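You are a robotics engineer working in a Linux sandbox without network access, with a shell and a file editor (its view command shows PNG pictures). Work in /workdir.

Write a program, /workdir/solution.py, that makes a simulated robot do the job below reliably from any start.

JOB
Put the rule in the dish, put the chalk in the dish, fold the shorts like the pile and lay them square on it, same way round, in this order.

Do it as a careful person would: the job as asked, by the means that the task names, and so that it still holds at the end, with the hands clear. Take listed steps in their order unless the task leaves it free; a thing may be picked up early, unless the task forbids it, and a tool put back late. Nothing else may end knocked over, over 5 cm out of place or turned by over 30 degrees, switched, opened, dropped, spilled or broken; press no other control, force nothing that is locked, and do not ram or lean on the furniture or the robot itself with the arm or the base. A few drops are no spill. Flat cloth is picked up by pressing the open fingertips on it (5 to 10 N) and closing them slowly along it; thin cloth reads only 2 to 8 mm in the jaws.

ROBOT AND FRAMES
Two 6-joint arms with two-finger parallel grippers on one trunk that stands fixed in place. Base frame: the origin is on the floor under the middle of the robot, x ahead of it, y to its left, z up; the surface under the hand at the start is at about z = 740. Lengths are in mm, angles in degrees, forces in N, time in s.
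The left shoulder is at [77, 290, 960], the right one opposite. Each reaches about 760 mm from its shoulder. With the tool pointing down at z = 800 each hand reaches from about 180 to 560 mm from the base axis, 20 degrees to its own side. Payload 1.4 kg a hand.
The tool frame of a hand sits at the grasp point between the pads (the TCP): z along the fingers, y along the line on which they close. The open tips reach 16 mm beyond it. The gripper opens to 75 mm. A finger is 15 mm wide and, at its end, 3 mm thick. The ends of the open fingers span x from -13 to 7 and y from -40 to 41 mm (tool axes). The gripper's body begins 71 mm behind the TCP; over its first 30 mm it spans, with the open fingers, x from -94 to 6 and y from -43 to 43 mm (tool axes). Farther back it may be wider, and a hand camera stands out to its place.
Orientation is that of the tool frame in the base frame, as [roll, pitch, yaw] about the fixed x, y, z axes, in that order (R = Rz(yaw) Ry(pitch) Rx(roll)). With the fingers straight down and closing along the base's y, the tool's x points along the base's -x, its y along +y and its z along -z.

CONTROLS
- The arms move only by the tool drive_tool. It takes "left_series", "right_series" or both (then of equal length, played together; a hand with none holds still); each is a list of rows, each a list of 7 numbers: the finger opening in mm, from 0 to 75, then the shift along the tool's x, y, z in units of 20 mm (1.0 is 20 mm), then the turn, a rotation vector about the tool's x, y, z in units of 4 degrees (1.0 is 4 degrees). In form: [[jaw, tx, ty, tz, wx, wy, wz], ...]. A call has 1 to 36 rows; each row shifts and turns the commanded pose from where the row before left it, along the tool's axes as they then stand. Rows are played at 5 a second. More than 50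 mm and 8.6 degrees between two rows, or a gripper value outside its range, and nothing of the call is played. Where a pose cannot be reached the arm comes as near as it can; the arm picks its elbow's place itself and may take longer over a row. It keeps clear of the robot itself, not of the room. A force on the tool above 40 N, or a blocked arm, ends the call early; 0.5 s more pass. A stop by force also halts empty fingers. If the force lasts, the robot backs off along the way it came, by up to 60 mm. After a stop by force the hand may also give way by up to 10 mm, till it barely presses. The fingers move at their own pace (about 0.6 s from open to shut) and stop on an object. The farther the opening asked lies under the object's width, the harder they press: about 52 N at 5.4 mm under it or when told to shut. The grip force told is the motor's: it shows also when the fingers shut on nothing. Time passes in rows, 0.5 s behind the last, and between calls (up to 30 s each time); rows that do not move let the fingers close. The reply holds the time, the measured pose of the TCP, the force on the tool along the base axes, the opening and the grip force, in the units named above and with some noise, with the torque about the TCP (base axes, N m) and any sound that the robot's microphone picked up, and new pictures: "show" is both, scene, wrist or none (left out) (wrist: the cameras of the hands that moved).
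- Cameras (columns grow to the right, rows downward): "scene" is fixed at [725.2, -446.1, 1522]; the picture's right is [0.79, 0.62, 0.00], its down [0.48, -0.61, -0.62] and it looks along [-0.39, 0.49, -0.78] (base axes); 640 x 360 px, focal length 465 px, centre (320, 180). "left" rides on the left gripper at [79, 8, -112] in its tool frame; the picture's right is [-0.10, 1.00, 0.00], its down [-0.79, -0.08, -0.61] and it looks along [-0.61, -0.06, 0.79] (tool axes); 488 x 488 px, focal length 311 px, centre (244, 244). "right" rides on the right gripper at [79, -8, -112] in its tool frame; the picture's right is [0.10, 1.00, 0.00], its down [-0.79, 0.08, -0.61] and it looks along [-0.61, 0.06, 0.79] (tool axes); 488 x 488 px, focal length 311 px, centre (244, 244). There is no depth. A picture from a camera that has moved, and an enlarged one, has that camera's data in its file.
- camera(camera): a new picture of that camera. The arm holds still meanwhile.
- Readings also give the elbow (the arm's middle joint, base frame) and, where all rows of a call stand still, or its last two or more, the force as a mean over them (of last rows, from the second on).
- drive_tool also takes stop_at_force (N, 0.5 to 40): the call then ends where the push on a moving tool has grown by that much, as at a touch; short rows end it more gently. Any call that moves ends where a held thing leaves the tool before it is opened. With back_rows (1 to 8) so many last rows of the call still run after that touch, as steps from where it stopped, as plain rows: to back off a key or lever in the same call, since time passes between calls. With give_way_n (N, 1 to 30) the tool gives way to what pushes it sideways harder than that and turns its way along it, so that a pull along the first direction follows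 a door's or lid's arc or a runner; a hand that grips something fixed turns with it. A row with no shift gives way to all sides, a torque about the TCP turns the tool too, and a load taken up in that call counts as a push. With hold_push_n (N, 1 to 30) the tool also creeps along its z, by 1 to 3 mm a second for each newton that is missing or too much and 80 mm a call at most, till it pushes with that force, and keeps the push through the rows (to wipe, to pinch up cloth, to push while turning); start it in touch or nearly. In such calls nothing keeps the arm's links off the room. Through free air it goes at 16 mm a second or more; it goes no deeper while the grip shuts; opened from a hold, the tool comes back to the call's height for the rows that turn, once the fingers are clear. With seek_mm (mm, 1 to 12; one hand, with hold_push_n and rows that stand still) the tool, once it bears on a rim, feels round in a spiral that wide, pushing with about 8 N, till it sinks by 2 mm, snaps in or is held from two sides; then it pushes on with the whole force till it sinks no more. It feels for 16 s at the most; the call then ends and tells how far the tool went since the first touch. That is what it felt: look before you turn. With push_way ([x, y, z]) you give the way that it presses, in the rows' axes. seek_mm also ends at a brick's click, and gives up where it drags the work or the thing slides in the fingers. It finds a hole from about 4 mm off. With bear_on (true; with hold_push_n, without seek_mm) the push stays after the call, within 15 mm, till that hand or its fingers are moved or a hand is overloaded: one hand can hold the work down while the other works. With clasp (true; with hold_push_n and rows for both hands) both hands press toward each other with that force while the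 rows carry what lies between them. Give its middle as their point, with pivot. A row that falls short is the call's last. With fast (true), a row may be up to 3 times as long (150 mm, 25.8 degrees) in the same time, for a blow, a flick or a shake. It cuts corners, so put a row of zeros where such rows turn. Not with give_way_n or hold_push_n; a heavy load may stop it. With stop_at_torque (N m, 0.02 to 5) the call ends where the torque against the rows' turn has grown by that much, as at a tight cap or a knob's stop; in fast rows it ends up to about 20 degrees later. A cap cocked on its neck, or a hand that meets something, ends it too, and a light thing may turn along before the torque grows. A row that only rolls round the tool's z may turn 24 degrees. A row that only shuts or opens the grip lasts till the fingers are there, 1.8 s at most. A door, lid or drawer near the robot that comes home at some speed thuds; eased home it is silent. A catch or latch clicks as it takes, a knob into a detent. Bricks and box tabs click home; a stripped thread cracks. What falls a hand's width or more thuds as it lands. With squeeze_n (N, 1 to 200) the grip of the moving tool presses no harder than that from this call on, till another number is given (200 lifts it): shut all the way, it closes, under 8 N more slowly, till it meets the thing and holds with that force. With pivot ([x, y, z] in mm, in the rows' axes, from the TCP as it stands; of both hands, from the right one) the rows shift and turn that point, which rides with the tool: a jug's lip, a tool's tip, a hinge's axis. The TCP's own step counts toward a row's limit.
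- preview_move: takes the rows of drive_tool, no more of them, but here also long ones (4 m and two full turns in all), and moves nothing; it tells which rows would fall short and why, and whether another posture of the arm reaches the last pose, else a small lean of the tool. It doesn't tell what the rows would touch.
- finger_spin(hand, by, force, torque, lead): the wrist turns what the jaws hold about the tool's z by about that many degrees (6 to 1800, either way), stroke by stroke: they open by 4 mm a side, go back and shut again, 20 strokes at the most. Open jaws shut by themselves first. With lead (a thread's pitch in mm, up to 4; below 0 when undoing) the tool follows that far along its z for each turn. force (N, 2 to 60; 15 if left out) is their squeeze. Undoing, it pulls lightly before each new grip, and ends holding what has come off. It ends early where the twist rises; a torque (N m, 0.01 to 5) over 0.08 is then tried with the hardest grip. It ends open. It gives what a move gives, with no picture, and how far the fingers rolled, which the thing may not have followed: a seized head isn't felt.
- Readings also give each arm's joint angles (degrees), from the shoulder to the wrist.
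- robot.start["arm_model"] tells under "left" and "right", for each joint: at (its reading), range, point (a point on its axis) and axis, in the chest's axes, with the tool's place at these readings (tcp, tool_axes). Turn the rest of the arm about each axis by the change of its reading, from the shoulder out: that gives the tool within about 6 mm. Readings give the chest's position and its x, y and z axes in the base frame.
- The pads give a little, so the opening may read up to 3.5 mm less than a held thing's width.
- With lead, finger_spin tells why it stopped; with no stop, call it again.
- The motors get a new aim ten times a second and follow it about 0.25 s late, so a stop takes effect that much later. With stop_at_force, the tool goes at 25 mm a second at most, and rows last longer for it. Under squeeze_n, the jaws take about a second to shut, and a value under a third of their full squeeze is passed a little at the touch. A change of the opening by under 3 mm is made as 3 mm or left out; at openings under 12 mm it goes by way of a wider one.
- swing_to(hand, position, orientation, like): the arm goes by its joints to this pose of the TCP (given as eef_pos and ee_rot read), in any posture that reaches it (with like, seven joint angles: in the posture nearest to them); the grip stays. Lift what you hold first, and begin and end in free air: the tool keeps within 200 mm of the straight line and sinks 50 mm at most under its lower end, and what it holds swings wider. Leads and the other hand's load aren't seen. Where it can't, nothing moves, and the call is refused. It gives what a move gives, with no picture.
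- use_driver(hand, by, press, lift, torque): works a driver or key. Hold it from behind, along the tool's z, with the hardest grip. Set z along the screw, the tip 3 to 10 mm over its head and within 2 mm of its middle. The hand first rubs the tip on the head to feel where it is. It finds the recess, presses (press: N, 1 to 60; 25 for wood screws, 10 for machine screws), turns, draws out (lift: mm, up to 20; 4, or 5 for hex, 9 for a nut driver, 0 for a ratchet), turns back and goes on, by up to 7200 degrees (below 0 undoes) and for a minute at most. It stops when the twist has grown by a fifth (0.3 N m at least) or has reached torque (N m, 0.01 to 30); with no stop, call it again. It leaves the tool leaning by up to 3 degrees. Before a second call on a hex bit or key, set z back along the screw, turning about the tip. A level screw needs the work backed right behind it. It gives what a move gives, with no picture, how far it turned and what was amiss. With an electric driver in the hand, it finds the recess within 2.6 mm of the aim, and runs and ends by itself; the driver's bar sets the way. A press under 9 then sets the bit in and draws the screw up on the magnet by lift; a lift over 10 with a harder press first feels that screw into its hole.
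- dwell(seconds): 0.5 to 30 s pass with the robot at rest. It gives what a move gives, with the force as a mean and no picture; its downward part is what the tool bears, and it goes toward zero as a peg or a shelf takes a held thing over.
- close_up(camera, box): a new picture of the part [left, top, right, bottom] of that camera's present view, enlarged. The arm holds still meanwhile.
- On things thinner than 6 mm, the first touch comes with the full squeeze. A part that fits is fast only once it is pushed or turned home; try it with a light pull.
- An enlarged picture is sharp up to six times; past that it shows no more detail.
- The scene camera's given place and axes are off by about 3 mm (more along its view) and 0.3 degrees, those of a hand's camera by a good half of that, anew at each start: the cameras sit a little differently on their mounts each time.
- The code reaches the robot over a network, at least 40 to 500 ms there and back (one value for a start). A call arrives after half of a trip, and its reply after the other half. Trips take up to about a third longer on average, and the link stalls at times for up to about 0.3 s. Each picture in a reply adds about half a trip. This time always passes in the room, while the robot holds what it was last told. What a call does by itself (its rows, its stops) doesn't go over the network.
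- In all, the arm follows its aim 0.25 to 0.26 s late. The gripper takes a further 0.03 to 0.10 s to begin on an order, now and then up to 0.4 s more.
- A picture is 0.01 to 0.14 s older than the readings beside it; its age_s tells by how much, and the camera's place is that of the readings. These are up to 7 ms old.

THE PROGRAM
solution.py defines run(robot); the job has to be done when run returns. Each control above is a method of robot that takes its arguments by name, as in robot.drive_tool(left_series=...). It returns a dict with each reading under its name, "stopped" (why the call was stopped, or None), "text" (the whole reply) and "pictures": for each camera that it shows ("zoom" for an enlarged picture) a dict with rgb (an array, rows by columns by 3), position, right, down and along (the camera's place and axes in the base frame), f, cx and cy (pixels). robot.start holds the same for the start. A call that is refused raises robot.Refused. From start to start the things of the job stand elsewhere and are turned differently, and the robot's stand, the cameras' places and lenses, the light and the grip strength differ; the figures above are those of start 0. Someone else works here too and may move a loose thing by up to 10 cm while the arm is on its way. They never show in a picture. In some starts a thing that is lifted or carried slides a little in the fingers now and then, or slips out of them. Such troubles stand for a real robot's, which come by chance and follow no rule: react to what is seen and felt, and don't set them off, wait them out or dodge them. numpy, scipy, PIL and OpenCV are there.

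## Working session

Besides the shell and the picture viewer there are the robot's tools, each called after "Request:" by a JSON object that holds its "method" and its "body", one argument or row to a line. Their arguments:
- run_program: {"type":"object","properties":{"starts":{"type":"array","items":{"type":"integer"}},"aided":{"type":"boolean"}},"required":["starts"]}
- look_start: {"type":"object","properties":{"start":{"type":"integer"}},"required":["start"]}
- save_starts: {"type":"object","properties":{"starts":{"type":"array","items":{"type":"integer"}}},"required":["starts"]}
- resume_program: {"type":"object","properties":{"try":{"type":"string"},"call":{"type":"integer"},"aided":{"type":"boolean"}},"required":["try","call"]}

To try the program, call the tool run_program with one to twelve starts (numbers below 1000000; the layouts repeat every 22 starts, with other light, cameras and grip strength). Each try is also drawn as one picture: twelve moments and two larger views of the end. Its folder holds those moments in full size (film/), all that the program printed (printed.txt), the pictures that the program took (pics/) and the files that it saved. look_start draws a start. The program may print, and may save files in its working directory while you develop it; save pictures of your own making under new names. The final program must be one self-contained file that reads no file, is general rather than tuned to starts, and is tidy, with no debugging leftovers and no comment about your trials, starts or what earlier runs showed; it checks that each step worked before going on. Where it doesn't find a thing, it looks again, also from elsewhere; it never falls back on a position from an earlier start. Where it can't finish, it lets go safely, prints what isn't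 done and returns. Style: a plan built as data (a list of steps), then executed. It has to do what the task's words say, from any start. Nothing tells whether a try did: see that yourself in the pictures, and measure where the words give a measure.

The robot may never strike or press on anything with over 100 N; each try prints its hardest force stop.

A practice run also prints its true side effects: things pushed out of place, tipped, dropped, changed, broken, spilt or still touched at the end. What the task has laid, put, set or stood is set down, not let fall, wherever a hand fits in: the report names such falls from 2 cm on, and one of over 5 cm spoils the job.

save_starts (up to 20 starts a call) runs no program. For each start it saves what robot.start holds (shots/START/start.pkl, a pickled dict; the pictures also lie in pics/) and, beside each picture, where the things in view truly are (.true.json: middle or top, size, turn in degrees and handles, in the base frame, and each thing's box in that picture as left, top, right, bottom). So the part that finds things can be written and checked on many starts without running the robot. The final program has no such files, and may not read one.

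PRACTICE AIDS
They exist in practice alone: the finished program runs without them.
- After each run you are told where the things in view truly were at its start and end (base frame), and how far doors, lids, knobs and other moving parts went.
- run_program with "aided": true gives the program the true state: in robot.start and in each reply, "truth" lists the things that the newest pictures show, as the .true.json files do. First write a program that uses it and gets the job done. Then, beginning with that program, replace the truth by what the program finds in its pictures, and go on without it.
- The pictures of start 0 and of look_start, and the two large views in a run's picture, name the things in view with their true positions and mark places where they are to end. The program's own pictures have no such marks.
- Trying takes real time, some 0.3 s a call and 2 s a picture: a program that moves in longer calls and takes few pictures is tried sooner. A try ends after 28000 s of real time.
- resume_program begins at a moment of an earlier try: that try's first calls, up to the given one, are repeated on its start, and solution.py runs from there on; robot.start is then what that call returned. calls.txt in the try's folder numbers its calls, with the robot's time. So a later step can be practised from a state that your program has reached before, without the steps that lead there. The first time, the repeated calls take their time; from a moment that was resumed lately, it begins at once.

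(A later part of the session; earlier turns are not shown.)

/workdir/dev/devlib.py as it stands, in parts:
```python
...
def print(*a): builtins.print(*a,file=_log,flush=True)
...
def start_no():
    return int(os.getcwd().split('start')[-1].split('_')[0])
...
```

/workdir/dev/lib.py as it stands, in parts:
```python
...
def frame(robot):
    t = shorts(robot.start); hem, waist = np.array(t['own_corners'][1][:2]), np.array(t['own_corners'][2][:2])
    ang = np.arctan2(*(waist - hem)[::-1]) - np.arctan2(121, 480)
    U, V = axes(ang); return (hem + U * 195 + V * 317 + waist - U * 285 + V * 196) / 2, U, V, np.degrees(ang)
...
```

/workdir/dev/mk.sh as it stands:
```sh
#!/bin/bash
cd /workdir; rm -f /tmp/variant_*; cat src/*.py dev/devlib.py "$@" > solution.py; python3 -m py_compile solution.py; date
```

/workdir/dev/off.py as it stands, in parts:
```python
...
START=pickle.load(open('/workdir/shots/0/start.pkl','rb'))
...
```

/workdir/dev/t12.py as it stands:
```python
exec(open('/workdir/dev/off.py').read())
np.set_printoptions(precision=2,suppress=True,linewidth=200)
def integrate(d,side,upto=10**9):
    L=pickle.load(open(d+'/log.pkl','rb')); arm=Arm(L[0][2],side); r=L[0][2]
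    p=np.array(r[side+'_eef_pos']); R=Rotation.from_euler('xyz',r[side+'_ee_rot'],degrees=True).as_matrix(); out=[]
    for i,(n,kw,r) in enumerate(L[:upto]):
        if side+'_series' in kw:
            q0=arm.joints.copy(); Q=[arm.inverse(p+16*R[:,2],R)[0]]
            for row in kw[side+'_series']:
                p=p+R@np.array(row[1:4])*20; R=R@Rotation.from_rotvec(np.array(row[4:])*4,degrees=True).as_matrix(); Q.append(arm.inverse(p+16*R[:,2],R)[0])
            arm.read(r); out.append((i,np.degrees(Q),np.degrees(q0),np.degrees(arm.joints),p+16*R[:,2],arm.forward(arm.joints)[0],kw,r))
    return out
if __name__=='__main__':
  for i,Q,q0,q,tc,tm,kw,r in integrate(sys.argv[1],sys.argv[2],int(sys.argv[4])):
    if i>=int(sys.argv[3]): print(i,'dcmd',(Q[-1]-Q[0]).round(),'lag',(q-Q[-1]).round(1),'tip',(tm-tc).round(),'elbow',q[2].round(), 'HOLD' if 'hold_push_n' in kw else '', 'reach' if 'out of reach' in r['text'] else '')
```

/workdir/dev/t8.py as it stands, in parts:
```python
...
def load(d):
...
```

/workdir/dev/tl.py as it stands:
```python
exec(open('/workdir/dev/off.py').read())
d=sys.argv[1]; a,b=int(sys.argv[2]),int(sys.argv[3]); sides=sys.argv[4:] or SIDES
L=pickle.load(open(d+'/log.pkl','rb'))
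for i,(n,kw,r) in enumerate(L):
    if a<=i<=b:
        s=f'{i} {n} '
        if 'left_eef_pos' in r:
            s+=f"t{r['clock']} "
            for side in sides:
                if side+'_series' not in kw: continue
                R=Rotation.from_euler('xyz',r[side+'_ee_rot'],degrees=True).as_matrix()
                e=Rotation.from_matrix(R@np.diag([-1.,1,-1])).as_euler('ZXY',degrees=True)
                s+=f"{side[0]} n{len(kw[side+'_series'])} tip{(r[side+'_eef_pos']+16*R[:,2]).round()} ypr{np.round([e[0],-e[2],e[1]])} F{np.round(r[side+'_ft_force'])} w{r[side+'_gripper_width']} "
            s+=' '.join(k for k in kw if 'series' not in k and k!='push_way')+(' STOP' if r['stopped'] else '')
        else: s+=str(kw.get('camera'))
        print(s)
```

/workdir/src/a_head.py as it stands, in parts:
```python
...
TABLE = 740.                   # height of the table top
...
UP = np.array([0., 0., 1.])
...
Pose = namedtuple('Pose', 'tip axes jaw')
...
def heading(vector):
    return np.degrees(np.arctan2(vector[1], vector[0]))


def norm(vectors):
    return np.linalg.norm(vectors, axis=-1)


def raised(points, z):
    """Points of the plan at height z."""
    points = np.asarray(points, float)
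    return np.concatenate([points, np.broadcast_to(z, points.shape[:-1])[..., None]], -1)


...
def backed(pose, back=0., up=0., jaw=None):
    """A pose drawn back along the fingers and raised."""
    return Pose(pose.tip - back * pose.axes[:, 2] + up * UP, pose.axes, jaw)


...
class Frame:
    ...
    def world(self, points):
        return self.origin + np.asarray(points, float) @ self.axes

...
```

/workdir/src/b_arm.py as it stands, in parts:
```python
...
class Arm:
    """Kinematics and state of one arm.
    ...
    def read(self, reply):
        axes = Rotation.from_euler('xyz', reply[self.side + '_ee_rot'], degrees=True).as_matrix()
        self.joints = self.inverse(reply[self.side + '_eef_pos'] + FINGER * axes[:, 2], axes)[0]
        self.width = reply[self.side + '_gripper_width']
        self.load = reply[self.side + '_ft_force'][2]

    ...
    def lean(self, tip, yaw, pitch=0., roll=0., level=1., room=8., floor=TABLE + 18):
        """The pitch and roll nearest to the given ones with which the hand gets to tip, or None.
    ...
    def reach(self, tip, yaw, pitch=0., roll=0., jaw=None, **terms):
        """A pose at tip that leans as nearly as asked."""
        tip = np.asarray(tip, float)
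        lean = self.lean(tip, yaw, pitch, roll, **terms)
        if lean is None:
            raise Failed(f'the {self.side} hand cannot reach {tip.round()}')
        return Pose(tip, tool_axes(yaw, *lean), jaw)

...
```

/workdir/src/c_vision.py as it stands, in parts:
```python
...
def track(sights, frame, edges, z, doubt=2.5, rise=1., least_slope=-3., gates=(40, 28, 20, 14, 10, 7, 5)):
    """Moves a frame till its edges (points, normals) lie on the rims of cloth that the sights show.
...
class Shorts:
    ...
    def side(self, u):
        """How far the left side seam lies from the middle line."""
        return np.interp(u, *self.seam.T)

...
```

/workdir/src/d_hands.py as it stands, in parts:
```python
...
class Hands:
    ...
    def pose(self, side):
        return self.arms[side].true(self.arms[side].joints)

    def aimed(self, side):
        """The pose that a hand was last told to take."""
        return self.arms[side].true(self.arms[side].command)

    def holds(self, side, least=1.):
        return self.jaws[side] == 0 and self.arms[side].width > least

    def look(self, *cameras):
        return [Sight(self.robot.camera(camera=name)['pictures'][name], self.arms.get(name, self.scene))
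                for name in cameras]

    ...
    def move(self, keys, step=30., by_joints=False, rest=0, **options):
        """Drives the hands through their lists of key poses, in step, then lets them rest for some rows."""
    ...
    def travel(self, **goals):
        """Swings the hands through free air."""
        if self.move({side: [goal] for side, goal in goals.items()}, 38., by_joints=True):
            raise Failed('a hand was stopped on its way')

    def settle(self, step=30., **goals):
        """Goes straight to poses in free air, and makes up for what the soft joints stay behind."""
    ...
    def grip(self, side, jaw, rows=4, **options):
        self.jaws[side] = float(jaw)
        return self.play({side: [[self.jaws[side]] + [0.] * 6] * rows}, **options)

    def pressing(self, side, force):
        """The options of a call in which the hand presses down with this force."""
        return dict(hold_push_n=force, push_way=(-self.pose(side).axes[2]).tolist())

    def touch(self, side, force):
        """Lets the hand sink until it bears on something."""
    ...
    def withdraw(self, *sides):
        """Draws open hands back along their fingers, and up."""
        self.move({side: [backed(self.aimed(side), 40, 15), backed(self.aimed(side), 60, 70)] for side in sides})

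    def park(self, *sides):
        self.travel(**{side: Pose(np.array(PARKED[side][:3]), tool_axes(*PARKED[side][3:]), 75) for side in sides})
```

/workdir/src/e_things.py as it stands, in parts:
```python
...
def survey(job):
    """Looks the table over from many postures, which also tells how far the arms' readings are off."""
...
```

View /workdir/view/s.png

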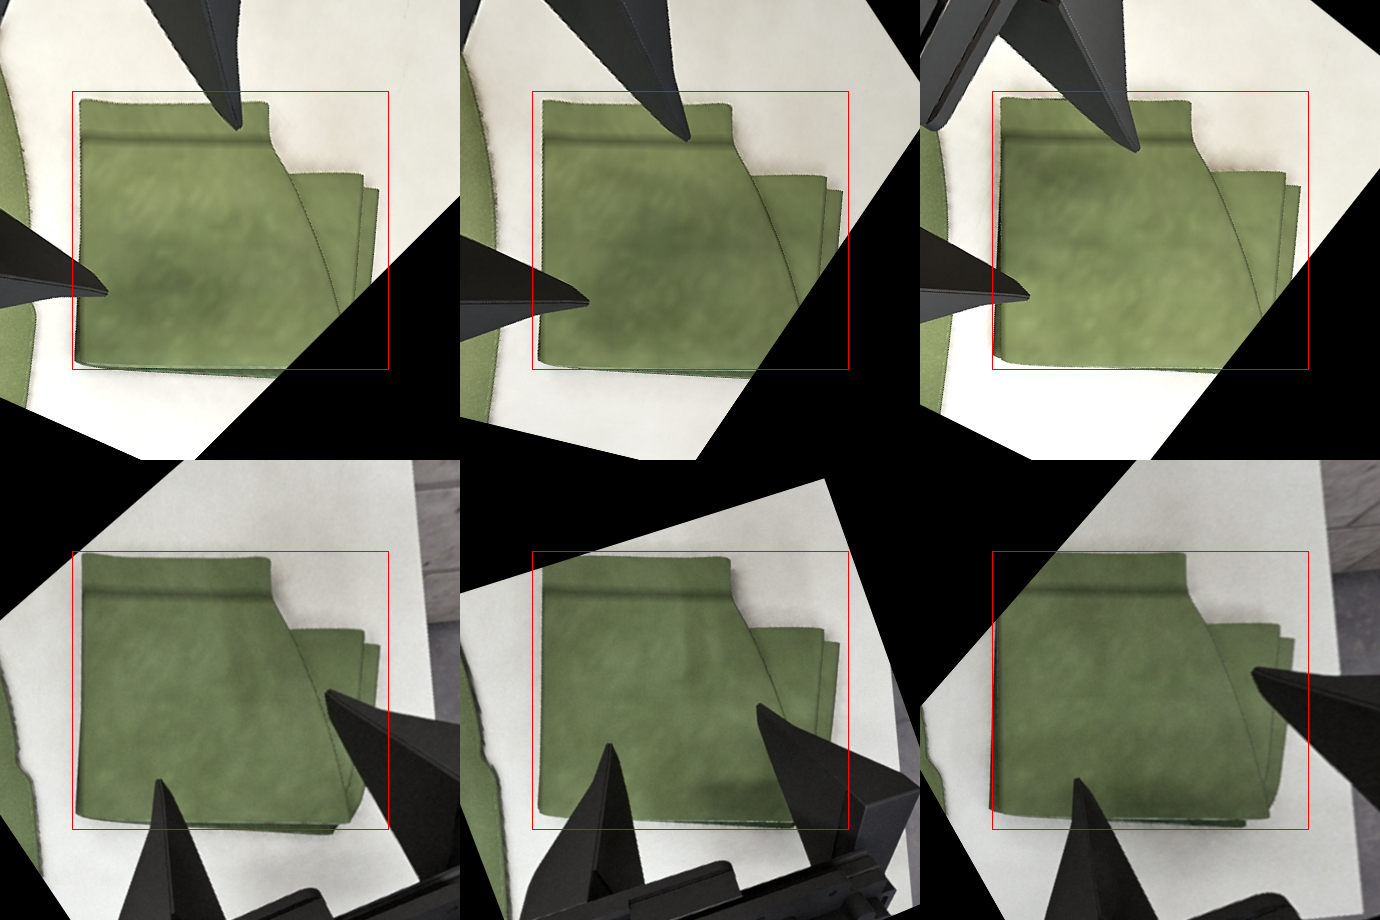

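```bash
cd /workdir; cat dev/e9.py; echo ----; cat dev/e10.py; for r in 020 021 022; do echo "## $r"; grep -E "shut|trial|variant" runs/${r}_start46/my.txt | cut -c1-170 | head -14; done
```

```text
def frame(robot):
    t = shorts(robot.start); hem, waist = np.array(t['own_corners'][1][:2]), np.array(t['own_corners'][2][:2])
    ang = np.arctan2(*(waist - hem)[::-1]) - np.arctan2(121, 480)
    U, V = axes(ang); return (hem + U * 195 + V * 317 + waist - U * 285 + V * 196) / 2, U, V, np.degrees(ang)
def body(robot, arms):
    L, R = arms['left'], arms['right']
    C, U, V, ang = frame(robot); print(C, ang)
    pile = [t for t in robot.start['truth'] if t['name'] == 'folded shorts'][0]; P = np.array(pile['centre'][:2]); pa = pile['yaw'] + 90; PU, PV = axes(np.radians(pa))
    play(robot, arms, {'right': R.joint_path([400, -300, 950], tool2(-60, 15))})
    vg = -135
    xy = C + U * 12 + V * vg; Rt = tool2(-86, 15)
    pinch(robot, arms, {'right': (xy, Rt)}, top=Z + 6); snap(robot)
    f = lambda tip, yaw, roll=0: (tip, fit_tool(R, tip, yaw, 15, roll)[0])
    r = play(robot, arms, {'right': spline(R, [f([*(xy + U * 60), Z + 120], -86), f([*(xy + U * 100), Z + 290], -86, 20)])}, show='wrist'); snap(robot); say(r, 'right')
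    end = P + PV * (158 + vg) + PU * (-139 + 35)
    r = play(robot, arms, {'right': spline(R, [f([560, -400, 1040], -90, 50), f([*(end + PU * 215), 1040], pa - 90, 80)])}, show='wrist'); snap(robot, (480, -700, 850), 300); say(r, 'right')
    r = play(robot, arms, {'right': spline(R, [f([*(end + PU * 215), 1010], pa - 90, 80), f([*(end + PU * 110), 895], pa - 90, 70)], step=15)}, show='wrist'); snap(robot, (480, -700, 850), 300); say(r, 'right')
    r = play(robot, arms, {'right': spline(R, [f([*(end), 795], pa - 90, 60)], step=15)}, show='wrist'); snap(robot, (480, -700, 850), 300); say(r, 'right')
    r = play(robot, arms, {'right': R.line(R.p, jaw=30.) * 3 + R.line(R.p - R.R[:, 2] * 70 + [0, 0, 20], jaw=30.)})
    r = play(robot, arms, {'right': R.joint_path([280, -500, 1000], tool2(-45, 10))}, show='both'); tell(r, 'end'); snap(robot, (470, -750, 780), 200)
----
def body(robot, arms):
    L, R = arms['left'], arms['right']
    C, U, V, ang = frame(robot); k = variant('a'); print('variant', k)
    play(robot, arms, {'right': R.joint_path([400, -300, 900], tool2(-60, 15))})
    if k == 0: pinch2(robot, arms, 'right', C + U * 12 - V * 235, tool2(-90, 10), 10., 15., n=0)
    if k == 1: pinch2(robot, arms, 'right', C + U * 12 - V * 235, tool2(-90, 10), 20., 20., n=8)
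    if k == 2: pinch2(robot, arms, 'right', C + U * 12 - V * 268, tool2(-90, 0), 10., 15., n=8)
    if k == 3: pinch2(robot, arms, 'right', C + U * 12 - V * 262, tool2(-5, 0, 2), 10., 15., n=8)
    r = play(robot, arms, {'right': R.line(R.p + [0, 30, 120], step=15)}, show='wrist'); say(r, 'right'); tell(r); snap(robot, (430, -230, 800), 200)
## 020
variant 1
shut 67.0 [418.4, -245.0, 756.7] [179.1, 7.6, 90.5] [-0.5, -2.0, 21.9] w 9.6 21.7 
## 021
variant 2
shut 73.3 [407.5, -280.5, 754.2] [-179.3, -2.7, 90.9] [2.1, -2.0, 12.4] w 6.4 17.6 
## 022
variant 3
shut 69.1 [405.5, -274.0, 756.9] [175.4, -2.0, 175.1] [1.9, -0.7, 11.7] w 7.2 17.8 
```

```bash
cd /workdir; for d in runs/01[2-6]_start*; do echo "## $d $(grep -A3 'def body' $d/solution.py | tail -3 | grep -o "$(echo $d | sed 's/.*start//'): dict([^)]*)")"; grep -E "shut|at touch" $d/my.txt | sed -E 's/shut [0-9.]+ //' | cut -c1-110 | head -6; done 2>/dev/null | head -110
```

```text
## runs/012_start15 
## runs/012_start3 3: dict(uL=-170, uR=262)
3: dict(uL=-110, uR=190)
## runs/012_start33 33: dict(uL=-110, uR=190)
## runs/012_start46 46: dict(opening=75., e=15)
## runs/013_start15 
## runs/013_start3 
## runs/013_start33 
## runs/013_start46 
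## runs/014_start15 
[315.2, 37.2, 758.8] [-178.0, -0.5, 175.2] [-1.7, -0.5, 9.0] w 6.5 16.1 
[653.6, -86.3, 762.0] [-179.3, 40.3, 174.9] [-2.4, -0.4, 10.9] w 3.9 58.1 
## runs/014_start3 3: dict(e=30)
3: dict(e=35, shift=37., uL=-150, uR=240)
[266.4, 2.8, 759.8] [-177.8, -13.5, 175.1] [0.6, -0.4, 11.6] w 3.9 51.3 
[600.2, -125.6, 762.0] [-178.4, 22.4, 175.5] [0.6, -1.2, 8.4] w 4.8 14.8 
## runs/014_start33 33: dict(e=35, shift=37., uL=-150, uR=240)
[248.0, -17.7, 760.9] [179.9, -13.8, 174.4] [-1.3, 4.6, 8.9] w 3.4 40.3 
[624.2, -159.9, 766.9] [177.8, 29.0, 174.0] [3.9, 4.4, 9.8] w 6.2 37.0 
## runs/014_start46 46: dict(e=30, shift=37.)
[311.0, 27.1, 758.9] [179.2, -0.6, 174.1] [-1.4, 4.7, 10.0] w 7.6 6.9 
[653.4, -97.5, 761.0] [176.9, 42.6, 172.9] [2.3, 3.9, 8.6] w 3.6 56.2 
## runs/015_start15 15: dict(depth=18)
left edge at touch -13.5 depth 16.5
[312.1, 51.5, 759.3] [179.0, -0.9, 174.3] [-2.8, 4.8, 8.9] w 7.9 9.8 
right edge at touch -21.5 depth 8.5
[653.3, -53.2, 762.4] [177.9, 44.3, 173.2] [-0.1, 2.6, 8.8] w 0.0 44.2 
## runs/015_start3 3: dict(depth=27, sweep=35)
3: dict(depth=18, sweep=25, uL=-150, uR=235)
left edge at touch -2.0 depth 28.0
[262.7, -20.3, 760.4] [179.8, -13.4, 174.6] [-1.5, 4.9, 8.7] w 0.0 39.7 
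right edge at touch -15.0 depth 15.0
[601.9, -111.3, 763.0] [178.2, 26.6, 174.1] [3.1, 4.9, 8.9] w 5.8 6.9 
## runs/015_start33 33: dict(depth=18, sweep=25, uL=-150, uR=235)
left edge at touch -10.5 depth 19.5
[246.5, 1.4, 786.8] [178.2, -13.8, 174.6] [-2.3, 5.8, 7.9] w 0.0 37.8 
right edge at touch -30.0 depth 0.0
[623.0, -104.7, 750.4] [179.2, 31.3, 175.0] [6.2, 3.4, -1.3] w 0.0 39.1 
## runs/015_start46 46: dict(depth=27)
left edge at touch -2.0 depth 28.0
[314.3, 37.8, 759.0] [179.4, -0.5, 174.2] [2.6, 1.0, 10.6] w 2.8 10.8 
right edge at touch -13.0 depth 17.0
[653.7, -69.2, 761.3] [177.2, 44.6, 173.0] [0.0, 3.6, 7.5] w 3.2 10.7 
## runs/016_start15 
RESULT left e 18.5 moved 38.4 39.1 lifted 0.0 39.0
RESULT right e 10.0 moved 25.8 58.1 lifted 1.8 57.9
RESULT left e 6.0 moved 28.8 44.4 lifted 0.0 44.3
RESULT right e 5.0 moved 22.3 44.3 lifted 0.0 44.6
RESULT left e 12.0 moved 31.1 44.6 lifted 0.0 44.4
RESULT right e 11.5 moved 24.2 0.0 lifted 0.0 44.5
## runs/016_start3 
RESULT left e 17.5 moved 30.0 0.0 lifted 0.0 39.4
RESULT right e 17.0 moved 42.5 50.9 lifted 2.5 51.0
RESULT left e 22.5 moved 48.4 15.0 lifted 2.5 6.4
RESULT right e 11.0 moved 27.8 51.1 lifted 2.1 51.6
RESULT left e 25.0 moved 45.7 38.5 lifted 0.0 38.6
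RESULT right e 18.0 moved 34.0 51.2 lifted 2.5 50.8
## runs/016_start39 
RESULT left e 14.5 moved 29.5 40.3 lifted 0.0 39.9
RESULT right e 13.5 moved 31.3 7.7 lifted 3.2 6.2
RESULT left e 18.0 moved 39.1 40.3 lifted 0.0 40.2
RESULT right e 12.5 moved 26.7 7.3 lifted 0.0 40.0
RESULT left e 7.0 moved 28.4 0.7 lifted 0.0 0.0
RESULT right e 9.5 moved 29.2 52.0 lifted 1.9 52.4
## runs/016_start46 
RESULT left e 20.0 moved 42.9 43.6 lifted 0.0 43.1
RESULT right e 15.0 moved 31.6 16.1 lifted 2.0 12.9
RESULT left e 9.0 moved 29.8 43.3 lifted 0.0 42.9
RESULT right e 11.5 moved 37.2 55.3 lifted 3.2 56.1
RESULT left e 12.0 moved 35.2 6.1 lifted 2.0 56.3
RESULT right e 13.0 moved 26.5 6.3 lifted 2.8 6.3
```

```bash
cd /workdir; cat > src/f_cloth.py <<'EOF'
# ---------------------------------------------------------------- the shorts

def pinch(hands, side, force, shift=(0, 0, 0)):
    """Presses the open fingertips on cloth and closes them along it, while the hand moves by shift."""
    hands.touch(side, force)
    start, opening = hands.aimed(side), hands.jaws[side]
    jaws = [*np.arange(opening - 7, 13, -7), 0.] if any(shift) else [0.]
    keys = [Pose(start.tip + np.multiply(shift, 1 - jaw / opening), start.axes, jaw) for jaw in jaws]
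    if hands.move({side: keys}, rest=4, squeeze_n=20, **hands.pressing(side, force)):
        hands.grip(side, 0, **hands.pressing(side, force))
    return hands.holds(side)


EOF
cat > dev/e16.py <<'EOF'
def body(job):
    h = job.hands; survey(job); s = job.shorts; h.park('right'); rng = np.random.default_rng(start_no())
    V = [(-5, -25, 36, 22, 0), (-25, -25, 36, 24, 0), (-50, -5, 30, 13, 22), (0, -5, 30, 36, 0), (0, -5, 40, 46, 0), (0, -5, 24, 30, 0), (8, -5, 40, 26, 0), (-15, -35, 40, 24, 0), (-35, -25, 26, 15, 20)]
    for n, k in enumerate(rng.permutation(len(V))):
        roll, pitch, O, depth, slide = V[k]; u = rng.uniform(-150, -90); arm = h.arms['left']
        def P(z, jaw):
            f = job.frame; c = f.world([u, s.side(u) - depth + O / 2 * np.cos(np.radians(roll))])
            return arm.reach(raised(c, TABLE + z + O / 2 * abs(np.sin(np.radians(roll)))), f.angle - 6, pitch, roll, jaw, level=10.)
        h.travel(left=backed(P(10, 75), 30, 70))
        job.frame, sd, _ = track(h.look('left'), job.frame, [(s.points, s.normals)], TABLE + 4, gates=(20, 14, 10, 7, 5))
        h.settle(left=P(16, O)); inward = raised(-job.frame.v, 0)
        if slide:
            h.touch('left', 4); a = h.aimed('left'); h.move(dict(left=[Pose(a.tip + inward * slide, a.axes, None)]), 6., **h.pressing('left', 4))
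        ok = pinch(h, 'left', 7 if not slide else 4, inward * O / 2 * (not slide)); w0 = arm.width; a = h.aimed('left'); z0 = h.pose('left').tip[2]; h.look('left')
        if ok: h.move(dict(left=[backed(a, 0, 50)]), 15.); h.look('left')
        print('trial', k, V[k], 'u', round(u), 'z', round(z0), 'w', w0, arm.width, 'call', h.robot.n(), job.frame)
        if ok: h.move(dict(left=[Pose(a.tip - inward * 10 + UP * 6, a.axes, None)]), 15.)
        h.grip('left', 40); h.withdraw('left')
EOF
dev/mk.sh dev/e16.py
```

```text
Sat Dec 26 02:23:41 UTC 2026
```

Request:
{"method": "run_program", "body": {
  "starts": [46,3,15,6],
  "aided": true
}}

```text
start 46: the program ran to its end; ended at 272 s after 157 calls; force stops 1, the hardest at 40 N; side effects: none; picture: runs/030_start46/film.png
truly, at the start (base frame, mm): rule middle [495.0, 193.0, 751.0], turned -60.0 degrees; crew dish top [293.0, 205.0, 744.0], turned -95.0 degrees; chalk middle [626.0, 181.0, 751.0], turned 99.0 degrees; work shorts middle [468.0, -260.0, 743.0], its own corners (two of the hem, then the upper outer ends) [[259.0, 77.0, 746.0], [203.0, -555.0, 746.0], [691.0, -479.0, 747.0], [725.0, -87.0, 751.0]], the middle of its top edge [709.0, -281.0, 742.0], 100% lying open; dish middle [293.0, 205.0, 754.0], turned -95.0 degrees
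truly, at the end (base frame, mm): rule middle [495.0, 193.0, 751.0], turned -60.0 degrees; crew dish top [293.0, 205.0, 744.0], turned -95.0 degrees; chalk middle [626.0, 181.0, 751.0], turned 99.0 degrees; work shorts middle [465.0, -260.0, 742.0], its own corners (two of the hem, then the upper outer ends) [[253.0, 62.0, 744.0], [203.0, -556.0, 744.0], [691.0, -476.0, 745.0], [718.0, -82.0, 749.0]], the middle of its top edge [706.0, -277.0, 742.0], 100% lying open; dish middle [293.0, 205.0, 754.0], turned -95.0 degrees; folded shorts middle [474.0, -753.0, 764.0], turned -83.0 degrees; folded shorts middle [456.0, -753.0, 748.0], turned -86.0 degrees

start 3: the program ran to its end; ended at 294 s after 175 calls; force stops 1, the hardest at 40 N; side effects: none; picture: runs/030_start3/film.png
truly, at the start (base frame, mm): rule middle [464.0, 37.0, 751.0], turned 145.0 degrees; crew dish top [281.0, 158.0, 744.0], turned -112.0 degrees; chalk middle [546.0, 201.0, 751.0], turned -170.0 degrees; work shorts middle [418.0, -310.0, 743.0], its own corners (two of the hem, then the upper outer ends) [[209.0, 27.0, 746.0], [153.0, -605.0, 746.0], [641.0, -529.0, 747.0], [675.0, -137.0, 751.0]], the middle of its top edge [659.0, -331.0, 742.0], 100% lying open; dish middle [281.0, 158.0, 754.0], turned -112.0 degrees
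truly, at the end (base frame, mm): rule middle [464.0, 37.0, 751.0], turned 145.0 degrees; crew dish top [282.0, 160.0, 744.0], turned -112.0 degrees; chalk middle [546.0, 201.0, 751.0], turned -170.0 degrees; work shorts middle [412.0, -311.0, 742.0], its own corners (two of the hem, then the upper outer ends) [[203.0, 10.0, 745.0], [154.0, -606.0, 743.0], [641.0, -523.0, 745.0], [663.0, -129.0, 749.0]], the middle of its top edge [654.0, -324.0, 742.0], 100% lying open; dish middle [282.0, 160.0, 754.0], turned -112.0 degrees; folded shorts middle [414.0, -811.0, 764.0], turned -84.0 degrees; folded shorts middle [395.0, -811.0, 748.0], turned -87.0 degrees

start 15: the program ran to its end; ended at 263 s after 163 calls; force stops 0; side effects: none; picture: runs/030_start15/film.png
truly, at the start (base frame, mm): rule middle [545.0, 255.0, 751.0], turned 124.0 degrees; crew dish top [301.0, 183.0, 744.0], turned -90.0 degrees; chalk middle [520.0, 63.0, 751.0], turned -24.0 degrees; work shorts middle [468.0, -260.0, 743.0], its own corners (two of the hem, then the upper outer ends) [[259.0, 77.0, 746.0], [203.0, -555.0, 746.0], [691.0, -479.0, 747.0], [725.0, -87.0, 751.0]], the middle of its top edge [709.0, -281.0, 742.0], 100% lying open; dish middle [301.0, 183.0, 754.0], turned -90.0 degrees
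truly, at the end (base frame, mm): rule middle [545.0, 255.0, 751.0], turned 124.0 degrees; crew dish top [301.0, 188.0, 744.0], turned -90.0 degrees; chalk middle [520.0, 63.0, 751.0], turned -24.0 degrees; work shorts middle [460.0, -255.0, 743.0], its own corners (two of the hem, then the upper outer ends) [[249.0, 69.0, 742.0], [204.0, -556.0, 743.0], [689.0, -467.0, 745.0], [709.0, -72.0, 749.0]], the middle of its top edge [701.0, -268.0, 742.0], 100% lying open; dish middle [301.0, 188.0, 754.0], turned -90.0 degrees; folded shorts middle [430.0, -796.0, 764.0], turned -89.0 degrees; folded shorts middle [410.0, -799.0, 748.0], turned -91.0 degrees

start 6: the program ran to its end; ended at 275 s after 172 calls; force stops 0; side effects: none; picture: runs/030_start6/film.png
truly, at the start (base frame, mm): rule middle [520.0, 220.0, 751.0], turned -138.0 degrees; crew dish top [286.0, 237.0, 744.0], turned -90.0 degrees; chalk middle [699.0, 60.0, 751.0], turned -175.0 degrees; work shorts middle [468.0, -210.0, 743.0], its own corners (two of the hem, then the upper outer ends) [[259.0, 127.0, 746.0], [203.0, -505.0, 746.0], [691.0, -428.0, 747.0], [725.0, -37.0, 751.0]], the middle of its top edge [709.0, -231.0, 742.0], 100% lying open; dish middle [286.0, 237.0, 754.0], turned -90.0 degrees
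truly, at the end (base frame, mm): rule middle [520.0, 220.0, 751.0], turned -138.0 degrees; chalk middle [699.0, 60.0, 751.0], turned -175.0 degrees; work shorts middle [464.0, -205.0, 742.0], its own corners (two of the hem, then the upper outer ends) [[262.0, 130.0, 742.0], [205.0, -505.0, 744.0], [691.0, -421.0, 745.0], [715.0, -27.0, 749.0]], the middle of its top edge [704.0, -222.0, 742.0], 100% lying open; dish middle [286.0, 243.0, 754.0], turned -88.0 degrees; folded shorts middle [446.0, -730.0, 764.0], turned -95.0 degrees; folded shorts middle [427.0, -723.0, 748.0], turned -98.0 degrees
```

```bash
cd /workdir; grep -H trial runs/030_*/my.txt | sed 's/runs.030_start//; s/.my.txt:/ /' | sort -k3,3n -k1,1n | cut -c1-110; grep -h "!" runs/030_*/my.txt | cut -c1-170; tail -3 runs/030_start46/my.txt | cut -c1-200
```

```text
3 trial 0 (-5, -25, 36, 22, 0) u -121 z 744 w 2.3 2.3 call 73 F(357.9 -319.9 -6.5)
6 trial 0 (-5, -25, 36, 22, 0) u -99 z 743 w 4.8 4.8 call 116 F(426.4 -206.0 -2.8)
15 trial 0 (-5, -25, 36, 22, 0) u -107 z 742 w 0.0 0.0 call 83 F(422.3 -252.8 -3.2)
46 trial 0 (-5, -25, 36, 22, 0) u -103 z 745 w 7.6 6.4 call 86 F(415.5 -261.9 -3.8)
3 trial 1 (-25, -25, 36, 24, 0) u -106 z 746 w 2.8 2.3 call 105 F(358.4 -321.8 -4.7)
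6 trial 1 (-25, -25, 36, 24, 0) u -103 z 754 w 2.0 2.0 call 169 F(406.8 -205.0 -5.3)
15 trial 1 (-25, -25, 36, 24, 0) u -117 z 746 w 2.2 2.2 call 160 F(411.2 -257.8 -3.6)
46 trial 1 (-25, -25, 36, 24, 0) u -119 z 749 w 0.0 0.0 call 97 F(413.0 -265.5 -4.2)
3 trial 2 (-50, -5, 30, 13, 22) u -140 z 743 w 2.8 2.8 call 90 F(365.9 -320.9 -4.5)
6 trial 2 (-50, -5, 30, 13, 22) u -130 z 746 w 4.0 4.0 call 61 F(417.9 -204.8 -4.8)
15 trial 2 (-50, -5, 30, 13, 22) u -141 z 745 w 3.9 3.9 call 72 F(421.4 -258.9 -4.6)
46 trial 2 (-50, -5, 30, 13, 22) u -120 z 742 w 0.0 0.0 call 133 F(416.7 -265.7 -4.3)
3 trial 3 (0, -5, 30, 36, 0) u -124 z 743 w 2.5 2.8 call 157 F(359.1 -325.0 -3.5)
6 trial 3 (0, -5, 30, 36, 0) u -143 z 742 w 4.4 4.4 call 89 F(419.9 -209.9 -5.3)
15 trial 3 (0, -5, 30, 36, 0) u -116 z 740 w 0.0 0.0 call 57 F(421.2 -253.5 -4.7)
46 trial 3 (0, -5, 30, 36, 0) u -147 z 742 w 3.2 3.2 call 154 F(413.7 -266.8 -4.4)
3 trial 4 (0, -5, 40, 46, 0) u -143 z 743 w 10.6 4.4 call 119 F(363.1 -322.6 -4.2)
6 trial 4 (0, -5, 40, 46, 0) u -91 z 741 w 4.6 5.0 call 141 F(421.7 -206.1 -3.1)
15 trial 4 (0, -5, 40, 46, 0) u -91 z 741 w 6.5 2.2 call 123 F(416.5 -255.6 -3.3)
46 trial 4 (0, -5, 40, 46, 0) u -112 z 742 w 4.0 4.8 call 71 F(415.7 -257.0 -5.7)
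3 trial 5 (0, -5, 24, 30, 0) u -119 z 743 w 2.8 2.8 call 144 F(362.6 -323.0 -3.7)
6 trial 5 (0, -5, 24, 30, 0) u -149 z 741 w 0.0 0.0 call 129 F(422.7 -205.9 -3.8)
15 trial 5 (0, -5, 24, 30, 0) u -99 z 745 w 1.9 2.2 call 148 F(415.6 -261.0 -3.4)
46 trial 5 (0, -5, 24, 30, 0) u -105 z 742 w 0.0 0.0 call 107 F(416.3 -265.5 -3.9)
3 trial 6 (8, -5, 40, 26, 0) u -127 z 743 w 2.1 2.5 call 131 F(358.0 -325.7 -4.9)
6 trial 6 (8, -5, 40, 26, 0) u -109 z 743 w 6.6 2.2 call 74 F(419.0 -205.4 -4.9)
15 trial 6 (8, -5, 40, 26, 0) u -123 z 742 w 10.4 4.0 call 109 F(415.4 -254.7 -4.1)
46 trial 6 (8, -5, 40, 26, 0) u -145 z 744 w 8.0 0.4 call 59 F(415.8 -257.0 -5.1)
3 trial 7 (-15, -35, 40, 24, 0) u -124 z 747 w 9.2 8.7 call 59 F(364.3 -307.3 -4.8)
6 trial 7 (-15, -35, 40, 24, 0) u -100 z 745 w 3.2 3.2 call 156 F(415.6 -208.6 -4.1)
15 trial 7 (-15, -35, 40, 24, 0) u -129 z 750 w 10.1 3.7 call 95 F(416.2 -253.8 -4.1)
46 trial 7 (-15, -35, 40, 24, 0) u -102 z 745 w 0.0 0.0 call 143 F(410.9 -261.0 -5.4)
3 trial 8 (-35, -25, 26, 15, 20) u -115 z 746 w 2.3 2.3 call 172 F(358.0 -325.4 -3.7)
6 trial 8 (-35, -25, 26, 15, 20) u -147 z 744 w 4.8 4.4 call 103 F(416.4 -210.8 -5.2)
15 trial 8 (-35, -25, 26, 15, 20) u -103 z 742 w 0.0 0.0 call 136 F(412.2 -260.8 -4.0)
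46 trial 8 (-35, -25, 26, 15, 20) u -97 z 744 w 0.0 0.0 call 119 F(408.7 -267.1 -4.5)
  ! call 85 stopped in row 4 (left hand): the force on the tool passed its limit at 40 N (the readings are from after the stop); the commanded pose is now the measured on
  ! call 130 stopped in row 4 (left hand): the force on the tool passed its limit at 40 N (the readings are from after the stop); the commanded pose is now the measured o
trial 2 (-50, -5, 30, 13, 22) u -120 z 742 w 0.0 0.0 call 133 F(416.7 -265.7 -4.3)
trial 7 (-15, -35, 40, 24, 0) u -102 z 745 w 0.0 0.0 call 143 F(410.9 -261.0 -5.4)
trial 3 (0, -5, 30, 36, 0) u -147 z 742 w 3.2 3.2 call 154 F(413.7 -266.8 -4.4)
```

```bash
cd /workdir; grep "!" runs/030_start46/my.txt runs/030_start3/my.txt | cut -c1-60; python3 dev/tl.py runs/030_start46 62 88 left | grep -v camera; python3 dev/t12.py runs/030_start46 left 49 85 | cut -c1-140 | sed -E 's/dcmd \[[^]]*\]//'
```

```text
runs/030_start46/my.txt:  ! call 130 stopped in row 4 (left 
runs/030_start3/my.txt:  ! call 85 stopped in row 4 (left ha
62 drive_tool t117.0 l n5 tip[304.  36. 873.] ypr[-12.  -4.   7.] F[ 0.  0. -3.] w40.4 
63 drive_tool t118.4 l n2 tip[333.  36. 848.] ypr[-12.  -5.   1.] F[-4.  2.  1.] w40.4 
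65 drive_tool t121.1 l n7 tip[331.  35. 754.] ypr[-12.  -4.   0.] F[-1. -0.  2.] w40.4 
66 drive_tool t122.6 l n3 tip[331.  35. 746.] ypr[-12.  -4.   0.] F[-1.  0.  2.] w40.4 hold_push_n
67 drive_tool t124.0 l n3 tip[330.  34. 742.] ypr[-13.  -5.  -0.] F[-2.  2. 12.] w40.4 hold_push_n
68 drive_tool t126.9 l n8 tip[325.  15. 743.] ypr[-13.  -6.  -1.] F[ 4. -2. 10.] w4.0 squeeze_n hold_push_n
70 drive_tool t129.0 l n4 tip[330.  12. 783.] ypr[-13.  -4.  -1.] F[ 0. -1. -3.] w4.8 
72 drive_tool t131.1 l n4 tip[329.  22. 744.] ypr[-12.  -5.  -1.] F[-1. -0.  4.] w4.8 
73 drive_tool t132.8 l n4 tip[327.  24. 744.] ypr[-13.  -5.  -1.] F[ 0. -1.  4.] w39.6 
74 drive_tool t134.6 l n5 tip[336.  20. 868.] ypr[-13.  -4.  -1.] F[ 0. -1. -2.] w40.0 
75 drive_tool t136.3 l n4 tip[391.  35. 822.] ypr[-14. -14.  -8.] F[-5.  4. -0.] w40.0 
77 drive_tool t139.0 l n7 tip[331.  50. 753.] ypr[-12. -24.  -5.] F[1. 1. 2.] w36.0 
78 drive_tool t140.6 l n4 tip[332.  50. 753.] ypr[-12. -24.  -5.] F[-2.  2.  0.] w36.0 
79 drive_tool t142.3 l n4 tip[333.  48. 755.] ypr[-12. -24.  -5.] F[-2.  2. -1.] w36.0 
80 drive_tool t143.7 l n3 tip[331.  49. 750.] ypr[-12. -24.  -5.] F[0. 0. 2.] w36.0 hold_push_n
81 drive_tool t145.2 l n3 tip[330.  49. 745.] ypr[-12. -25.  -5.] F[-3.  3.  7.] w36.0 hold_push_n
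82 drive_tool t146.6 l n3 tip[330.  49. 744.] ypr[-12. -25.  -5.] F[ 3.  0. 10.] w36.0 hold_push_n
83 drive_tool t149.2 l n8 tip[322.  32. 745.] ypr[-11. -27.  -5.] F[2. 0. 8.] w7.6 squeeze_n hold_push_n
85 drive_tool t151.3 l n4 tip[331.  27. 779.] ypr[-11. -24.  -6.] F[ 3. -2. -2.] w6.4 
87 drive_tool t153.4 l n4 tip[325.  38. 748.] ypr[-10. -26.  -5.] F[-3.  3.  6.] w6.4 
88 drive_tool t155.2 l n4 tip[327.  36. 745.] ypr[-10. -26.  -6.] F[0. 0. 4.] w39.2 
50  lag [-0.1 -0.6  0.4  0.4 -0.8 -1. ] tip [-3.  2.  3.] elbow 84.0  
52  lag [ 0.1 -0.3 -0.4  0.9 -0.4  0. ] tip [-2. -1.  4.] elbow 94.0  
53  lag [ 0.1  0.9 -0.1 -0.5 -0.5  0.1] tip [-2. -1. -5.] elbow 94.0 HOLD 
54  lag [ 0.1  2.  -0.  -1.4 -0.5  0.1] tip [ -2.  -1. -13.] elbow 94.0 HOLD 
55  lag [ 0.1  2.1  0.1 -1.7 -0.6  0.1] tip [ -2.  -1. -14.] elbow 94.0 HOLD 
56  lag [ 0.1  1.9  0.8 -2.  -0.3 -0.4] tip [ -3.   2. -15.] elbow 90.0 HOLD 
58  lag [-0.   2.4  1.5 -4.1 -0.3 -0.4] tip [  1.  -2. -23.] elbow 88.0  
60  lag [ 0.1  2.3  0.1 -1.9 -0.5  0.6] tip [ -2.  -1. -16.] elbow 92.0  
61  lag [ 0.1  2.3  0.4 -2.4 -0.4  0.6] tip [ -1.  -2. -17.] elbow 92.0  
62  lag [ 0.1  1.2  3.  -5.  -0.3 -0. ] tip [  2.  -5. -22.] elbow 77.0  
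63  lag [ 0.1  1.2  2.1 -2.7  1.   0.8] tip [  1.   2. -17.] elbow 77.0  
65  lag [ 0.2  1.7  1.4 -3.1  0.4  0.6] tip [ -1.   0. -18.] elbow 86.0  
66  lag [ 0.2  2.6  1.8 -4.4  0.4  0.6] tip [ -1.   1. -26.] elbow 87.0 HOLD 
67  lag [ 0.1  3.2  1.8 -4.9 -0.2  0.3] tip [ -2.  -0. -30.] elbow 87.0 HOLD 
68  lag [ 0.1  3.3  1.4 -3.9 -0.7 -0.2] tip [ -5.   1. -29.] elbow 82.0 HOLD 
70  lag [ 0.1  3.2  3.8 -7.5 -0.4 -0.2] tip [ -0.  -3. -40.] elbow 80.0  
72  lag [ 0.3  3.5  2.1 -5.7 -0.3  0.7] tip [ -3.  -2. -34.] elbow 84.0  
73  lag [ 0.2  3.4  2.5 -5.7 -0.4  0.5] tip [ -4.  -0. -34.] elbow 85.0  
74  lag [ 0.4  0.3  8.4 -9.5 -0.3  0.7] tip [ -1.  -5. -40.] elbow 71.0  
75  lag [  0.3  -1.4  10.4 -10.1   1.2   1.2] tip [  2.  -1. -37.] elbow 42.0  
77  lag [ 0.1  3.4  1.3 -4.7  0.6 -0.3] tip [ -0.   2. -34.] elbow 61.0  
78  lag [ 0.   3.4  2.  -5.4  0.5 -0.4] tip [ -0.   3. -37.] elbow 61.0  
79  lag [ 0.   3.4  2.  -5.9  0.6 -0.3] tip [  1.   1. -38.] elbow 61.0  
80  lag [ 0.1  4.1  2.  -6.   0.6 -0.3] tip [ -1.   2. -42.] elbow 61.0 HOLD 
81  lag [ 0.1  5.   1.7 -6.2  0.5 -0.3] tip [ -2.   2. -48.] elbow 60.0 HOLD 
82  lag [ 0.1  5.1  1.6 -6.2  0.5 -0.3] tip [ -2.   3. -48.] elbow 60.0 HOLD 
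83  lag [ 0.1  5.6  1.6 -4.7 -0.5 -0.2] tip [ -8.   4. -48.] elbow 55.0 HOLD 
```

```bash
cd /workdir; cat > dev/t15.py <<'EOF'
exec(open('/workdir/dev/off.py').read())
P={}
for d in sorted(glob.glob('runs/00[67]_start*')):
    s=int(d.split('start')[-1]); L=pickle.load(open(d+'/log.pkl','rb')); T={}
    for n,kw,r in L:
        for t in r.get('truth',[]): T.setdefault(t['name'] if t['name']!='folded shorts' else 'pile%d'%(t['centre'][2]>756),t)
    P[s]={k:(*T[k]['centre'][:2],T[k].get('yaw',0)) for k in ('pile1','pile0','work shorts','dish','rule','chalk') if k in T}
pickle.dump(P,open('dev/layouts.pkl','wb'))
for s in sorted(P): print(s,*[f'{k[:5]}{tuple(int(x) for x in v)}' for k,v in P[s].items() if k!='pile0'])
EOF
python3 dev/t15.py
```

```text
0 pile1(391, -780, -86) work (468, -260, 0) dish(311, 161, -105) rule(520, 260, 97) chalk(643, 185, -4)
1 pile1(454, -746, -94) work (468, -260, 0) dish(302, 200, -68) rule(445, 168, -75) chalk(596, 211, 155)
2 pile1(474, -753, -83) work (468, -260, 0) dish(293, 205, -95) rule(495, 193, -60) chalk(626, 181, 99)
3 pile1(414, -811, -84) work (418, -310, 0) dish(281, 158, -112) rule(464, 37, 145) chalk(546, 201, -170)
4 pile1(429, -788, -95) work (468, -260, 0) dish(315, 178, -119) rule(508, 259, -159) chalk(603, 122, -26)
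5 pile1(495, -812, -82) work (468, -310, 0) dish(287, 146, -92) rule(437, 162, -77) chalk(559, 124, 128)
6 pile1(446, -730, -95) work (468, -210, 0) dish(286, 237, -90) rule(520, 220, -138) chalk(699, 60, -175)
7 pile1(457, -823, -87) work (418, -310, 0) dish(242, 111, -93) rule(422, 62, -83) chalk(566, 84, 22)
8 pile1(456, -749, -89) work (518, -210, 0) dish(354, 227, -69) rule(501, 187, -96) chalk(657, 239, 46)
9 pile1(497, -740, -84) work (468, -210, 0) dish(298, 225, -97) rule(462, 168, -143) chalk(536, 282, 98)
10 pile1(522, -779, -82) work (468, -260, 0) dish(304, 177, -68) rule(484, 188, -86) chalk(659, 54, -69)
11 pile1(382, -818, -83) work (418, -310, 0) dish(268, 128, -81) rule(431, 55, -59) chalk(546, 155, 177)
12 pile1(425, -818, -108) work (418, -310, 0) dish(257, 96, -90) rule(494, 162, -37) chalk(501, 13, 19)
13 pile1(472, -729, -91) work (518, -210, 0) dish(379, 224, -97) rule(511, 176, -79) chalk(648, 224, 158)
14 pile1(448, -824, -95) work (418, -310, 0) dish(254, 108, -85) rule(547, 47, -101) chalk(479, 39, -127)
15 pile1(430, -796, -89) work (468, -260, 0) dish(301, 183, -90) rule(545, 255, 124) chalk(520, 63, -24)
16 pile1(456, -772, -96) work (468, -260, 0) dish(339, 175, -100) rule(488, 181, 59) chalk(604, 141, 16)
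17 pile1(354, -804, -93) work (418, -310, 0) dish(276, 115, -97) rule(414, 109, -93) chalk(483, 79, -121)
18 pile1(489, -597, -97) work (518, -110, 0) dish(345, 335, -91) rule(530, 338, 17) chalk(656, 228, -162)
19 pile1(392, -803, -88) work (418, -310, 0) dish(245, 120, -95) rule(486, 112, -120) chalk(622, 16, 125)
20 pile1(409, -797, -88) work (468, -260, 0) dish(318, 181, -79) rule(494, 129, -135) chalk(597, 140, -81)
21 pile1(460, -787, -85) work (468, -260, 0) dish(313, 167, -86) rule(522, 95, 63) chalk(537, 212, -61)
```

```bash
cd /workdir; cat > dev/t16.py <<'EOF'
exec(open('/workdir/dev/off.py').read())
P=pickle.load(open('dev/layouts.pkl','rb')); arm=Arm(START,'right')
edge = lambda u: np.interp(u, [-195, -125, -25, 0, 50, 112, 183, 240, 285], [317, 312, 300, 286, 279, 262, 233, 198, 196])
def turn_rates(vg=250., ug=49.):
    u, v = np.meshgrid(np.arange(-190, 285, 10.), np.arange(5, 320, 10.)); m = (v < edge(u)) & (v > -u * .25)
    Q = np.c_[np.abs(u[m] - 12) + 12 - ug, vg - v[m]]; Q = Q[np.linalg.norm(Q, axis=1) > 50]
    az = np.radians(np.arange(-180, 181, 5.)); w = []
    for a in az:
        def moment(o):
            vel = np.array([np.cos(a), np.sin(a)]) + o * np.c_[-Q[:, 1], Q[:, 0]]
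            return ((Q[:, 0] * vel[:, 1] - Q[:, 1] * vel[:, 0]) / np.linalg.norm(vel, axis=1)).sum()
        w.append(brentq(moment, -.1, .1))
    return az,np.array(w),Q
az,w,Q=turn_rates(); c=Q.mean(0); L=(Q**2).sum(1).mean()/norm(c); print('centroid',c,'L',L,'axis',heading(-c))
for a,x in zip(az[::3],w[::3]):
    if -180<=np.degrees(a)<=-30: print(round(np.degrees(a)),round(x*1000,2),round(1000*np.sin(a-np.radians(heading(-c)))/L,2))
# reach map for the towing hand
for th in (-15,0,20,40):
    row=[]
    for az_ in (-40,-50,-60,-70):
        for r in range(740,600,-5):
            tip=np.r_[arm.base+r*np.array([np.cos(np.radians(az_)),np.sin(np.radians(az_))]),800]
            l=arm.lean(tip,th-88,12,55,floor=810,room=5)
            if l: row.append((az_,r,int(l[0]),int(l[1]))); break
    print(th,row)
EOF
python3 dev/t16.py
```

```text
centroid [ 87.1 119.3] L 219.36423219861243 axis -126.12726730538884
-180 -4.26 -3.68
-165 -3.47 -2.86
-150 -2.24 -1.84
-135 -0.85 -0.7
-120 0.59 0.49
-105 1.96 1.64
-90 3.13 2.69
-75 4.0 3.55
-60 4.36 4.17
-45 4.49 4.5
-15 [(-40, 740, 26, 53), (-50, 740, 36, 49), (-60, 730, 36, 49), (-70, 720, 38, 47)]
0 [(-40, 735, 36, 49), (-50, 725, 36, 49), (-60, 715, 40, 43), (-70, 700, 42, 37)]
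20 [(-40, 715, 40, 43), (-50, 700, 42, 37), (-60, 690, 46, 19), (-70, 690, 48, 1)]
40 [(-40, 690, 46, 19), (-50, 690, 48, 1), (-60, 690, 48, -5)]
```

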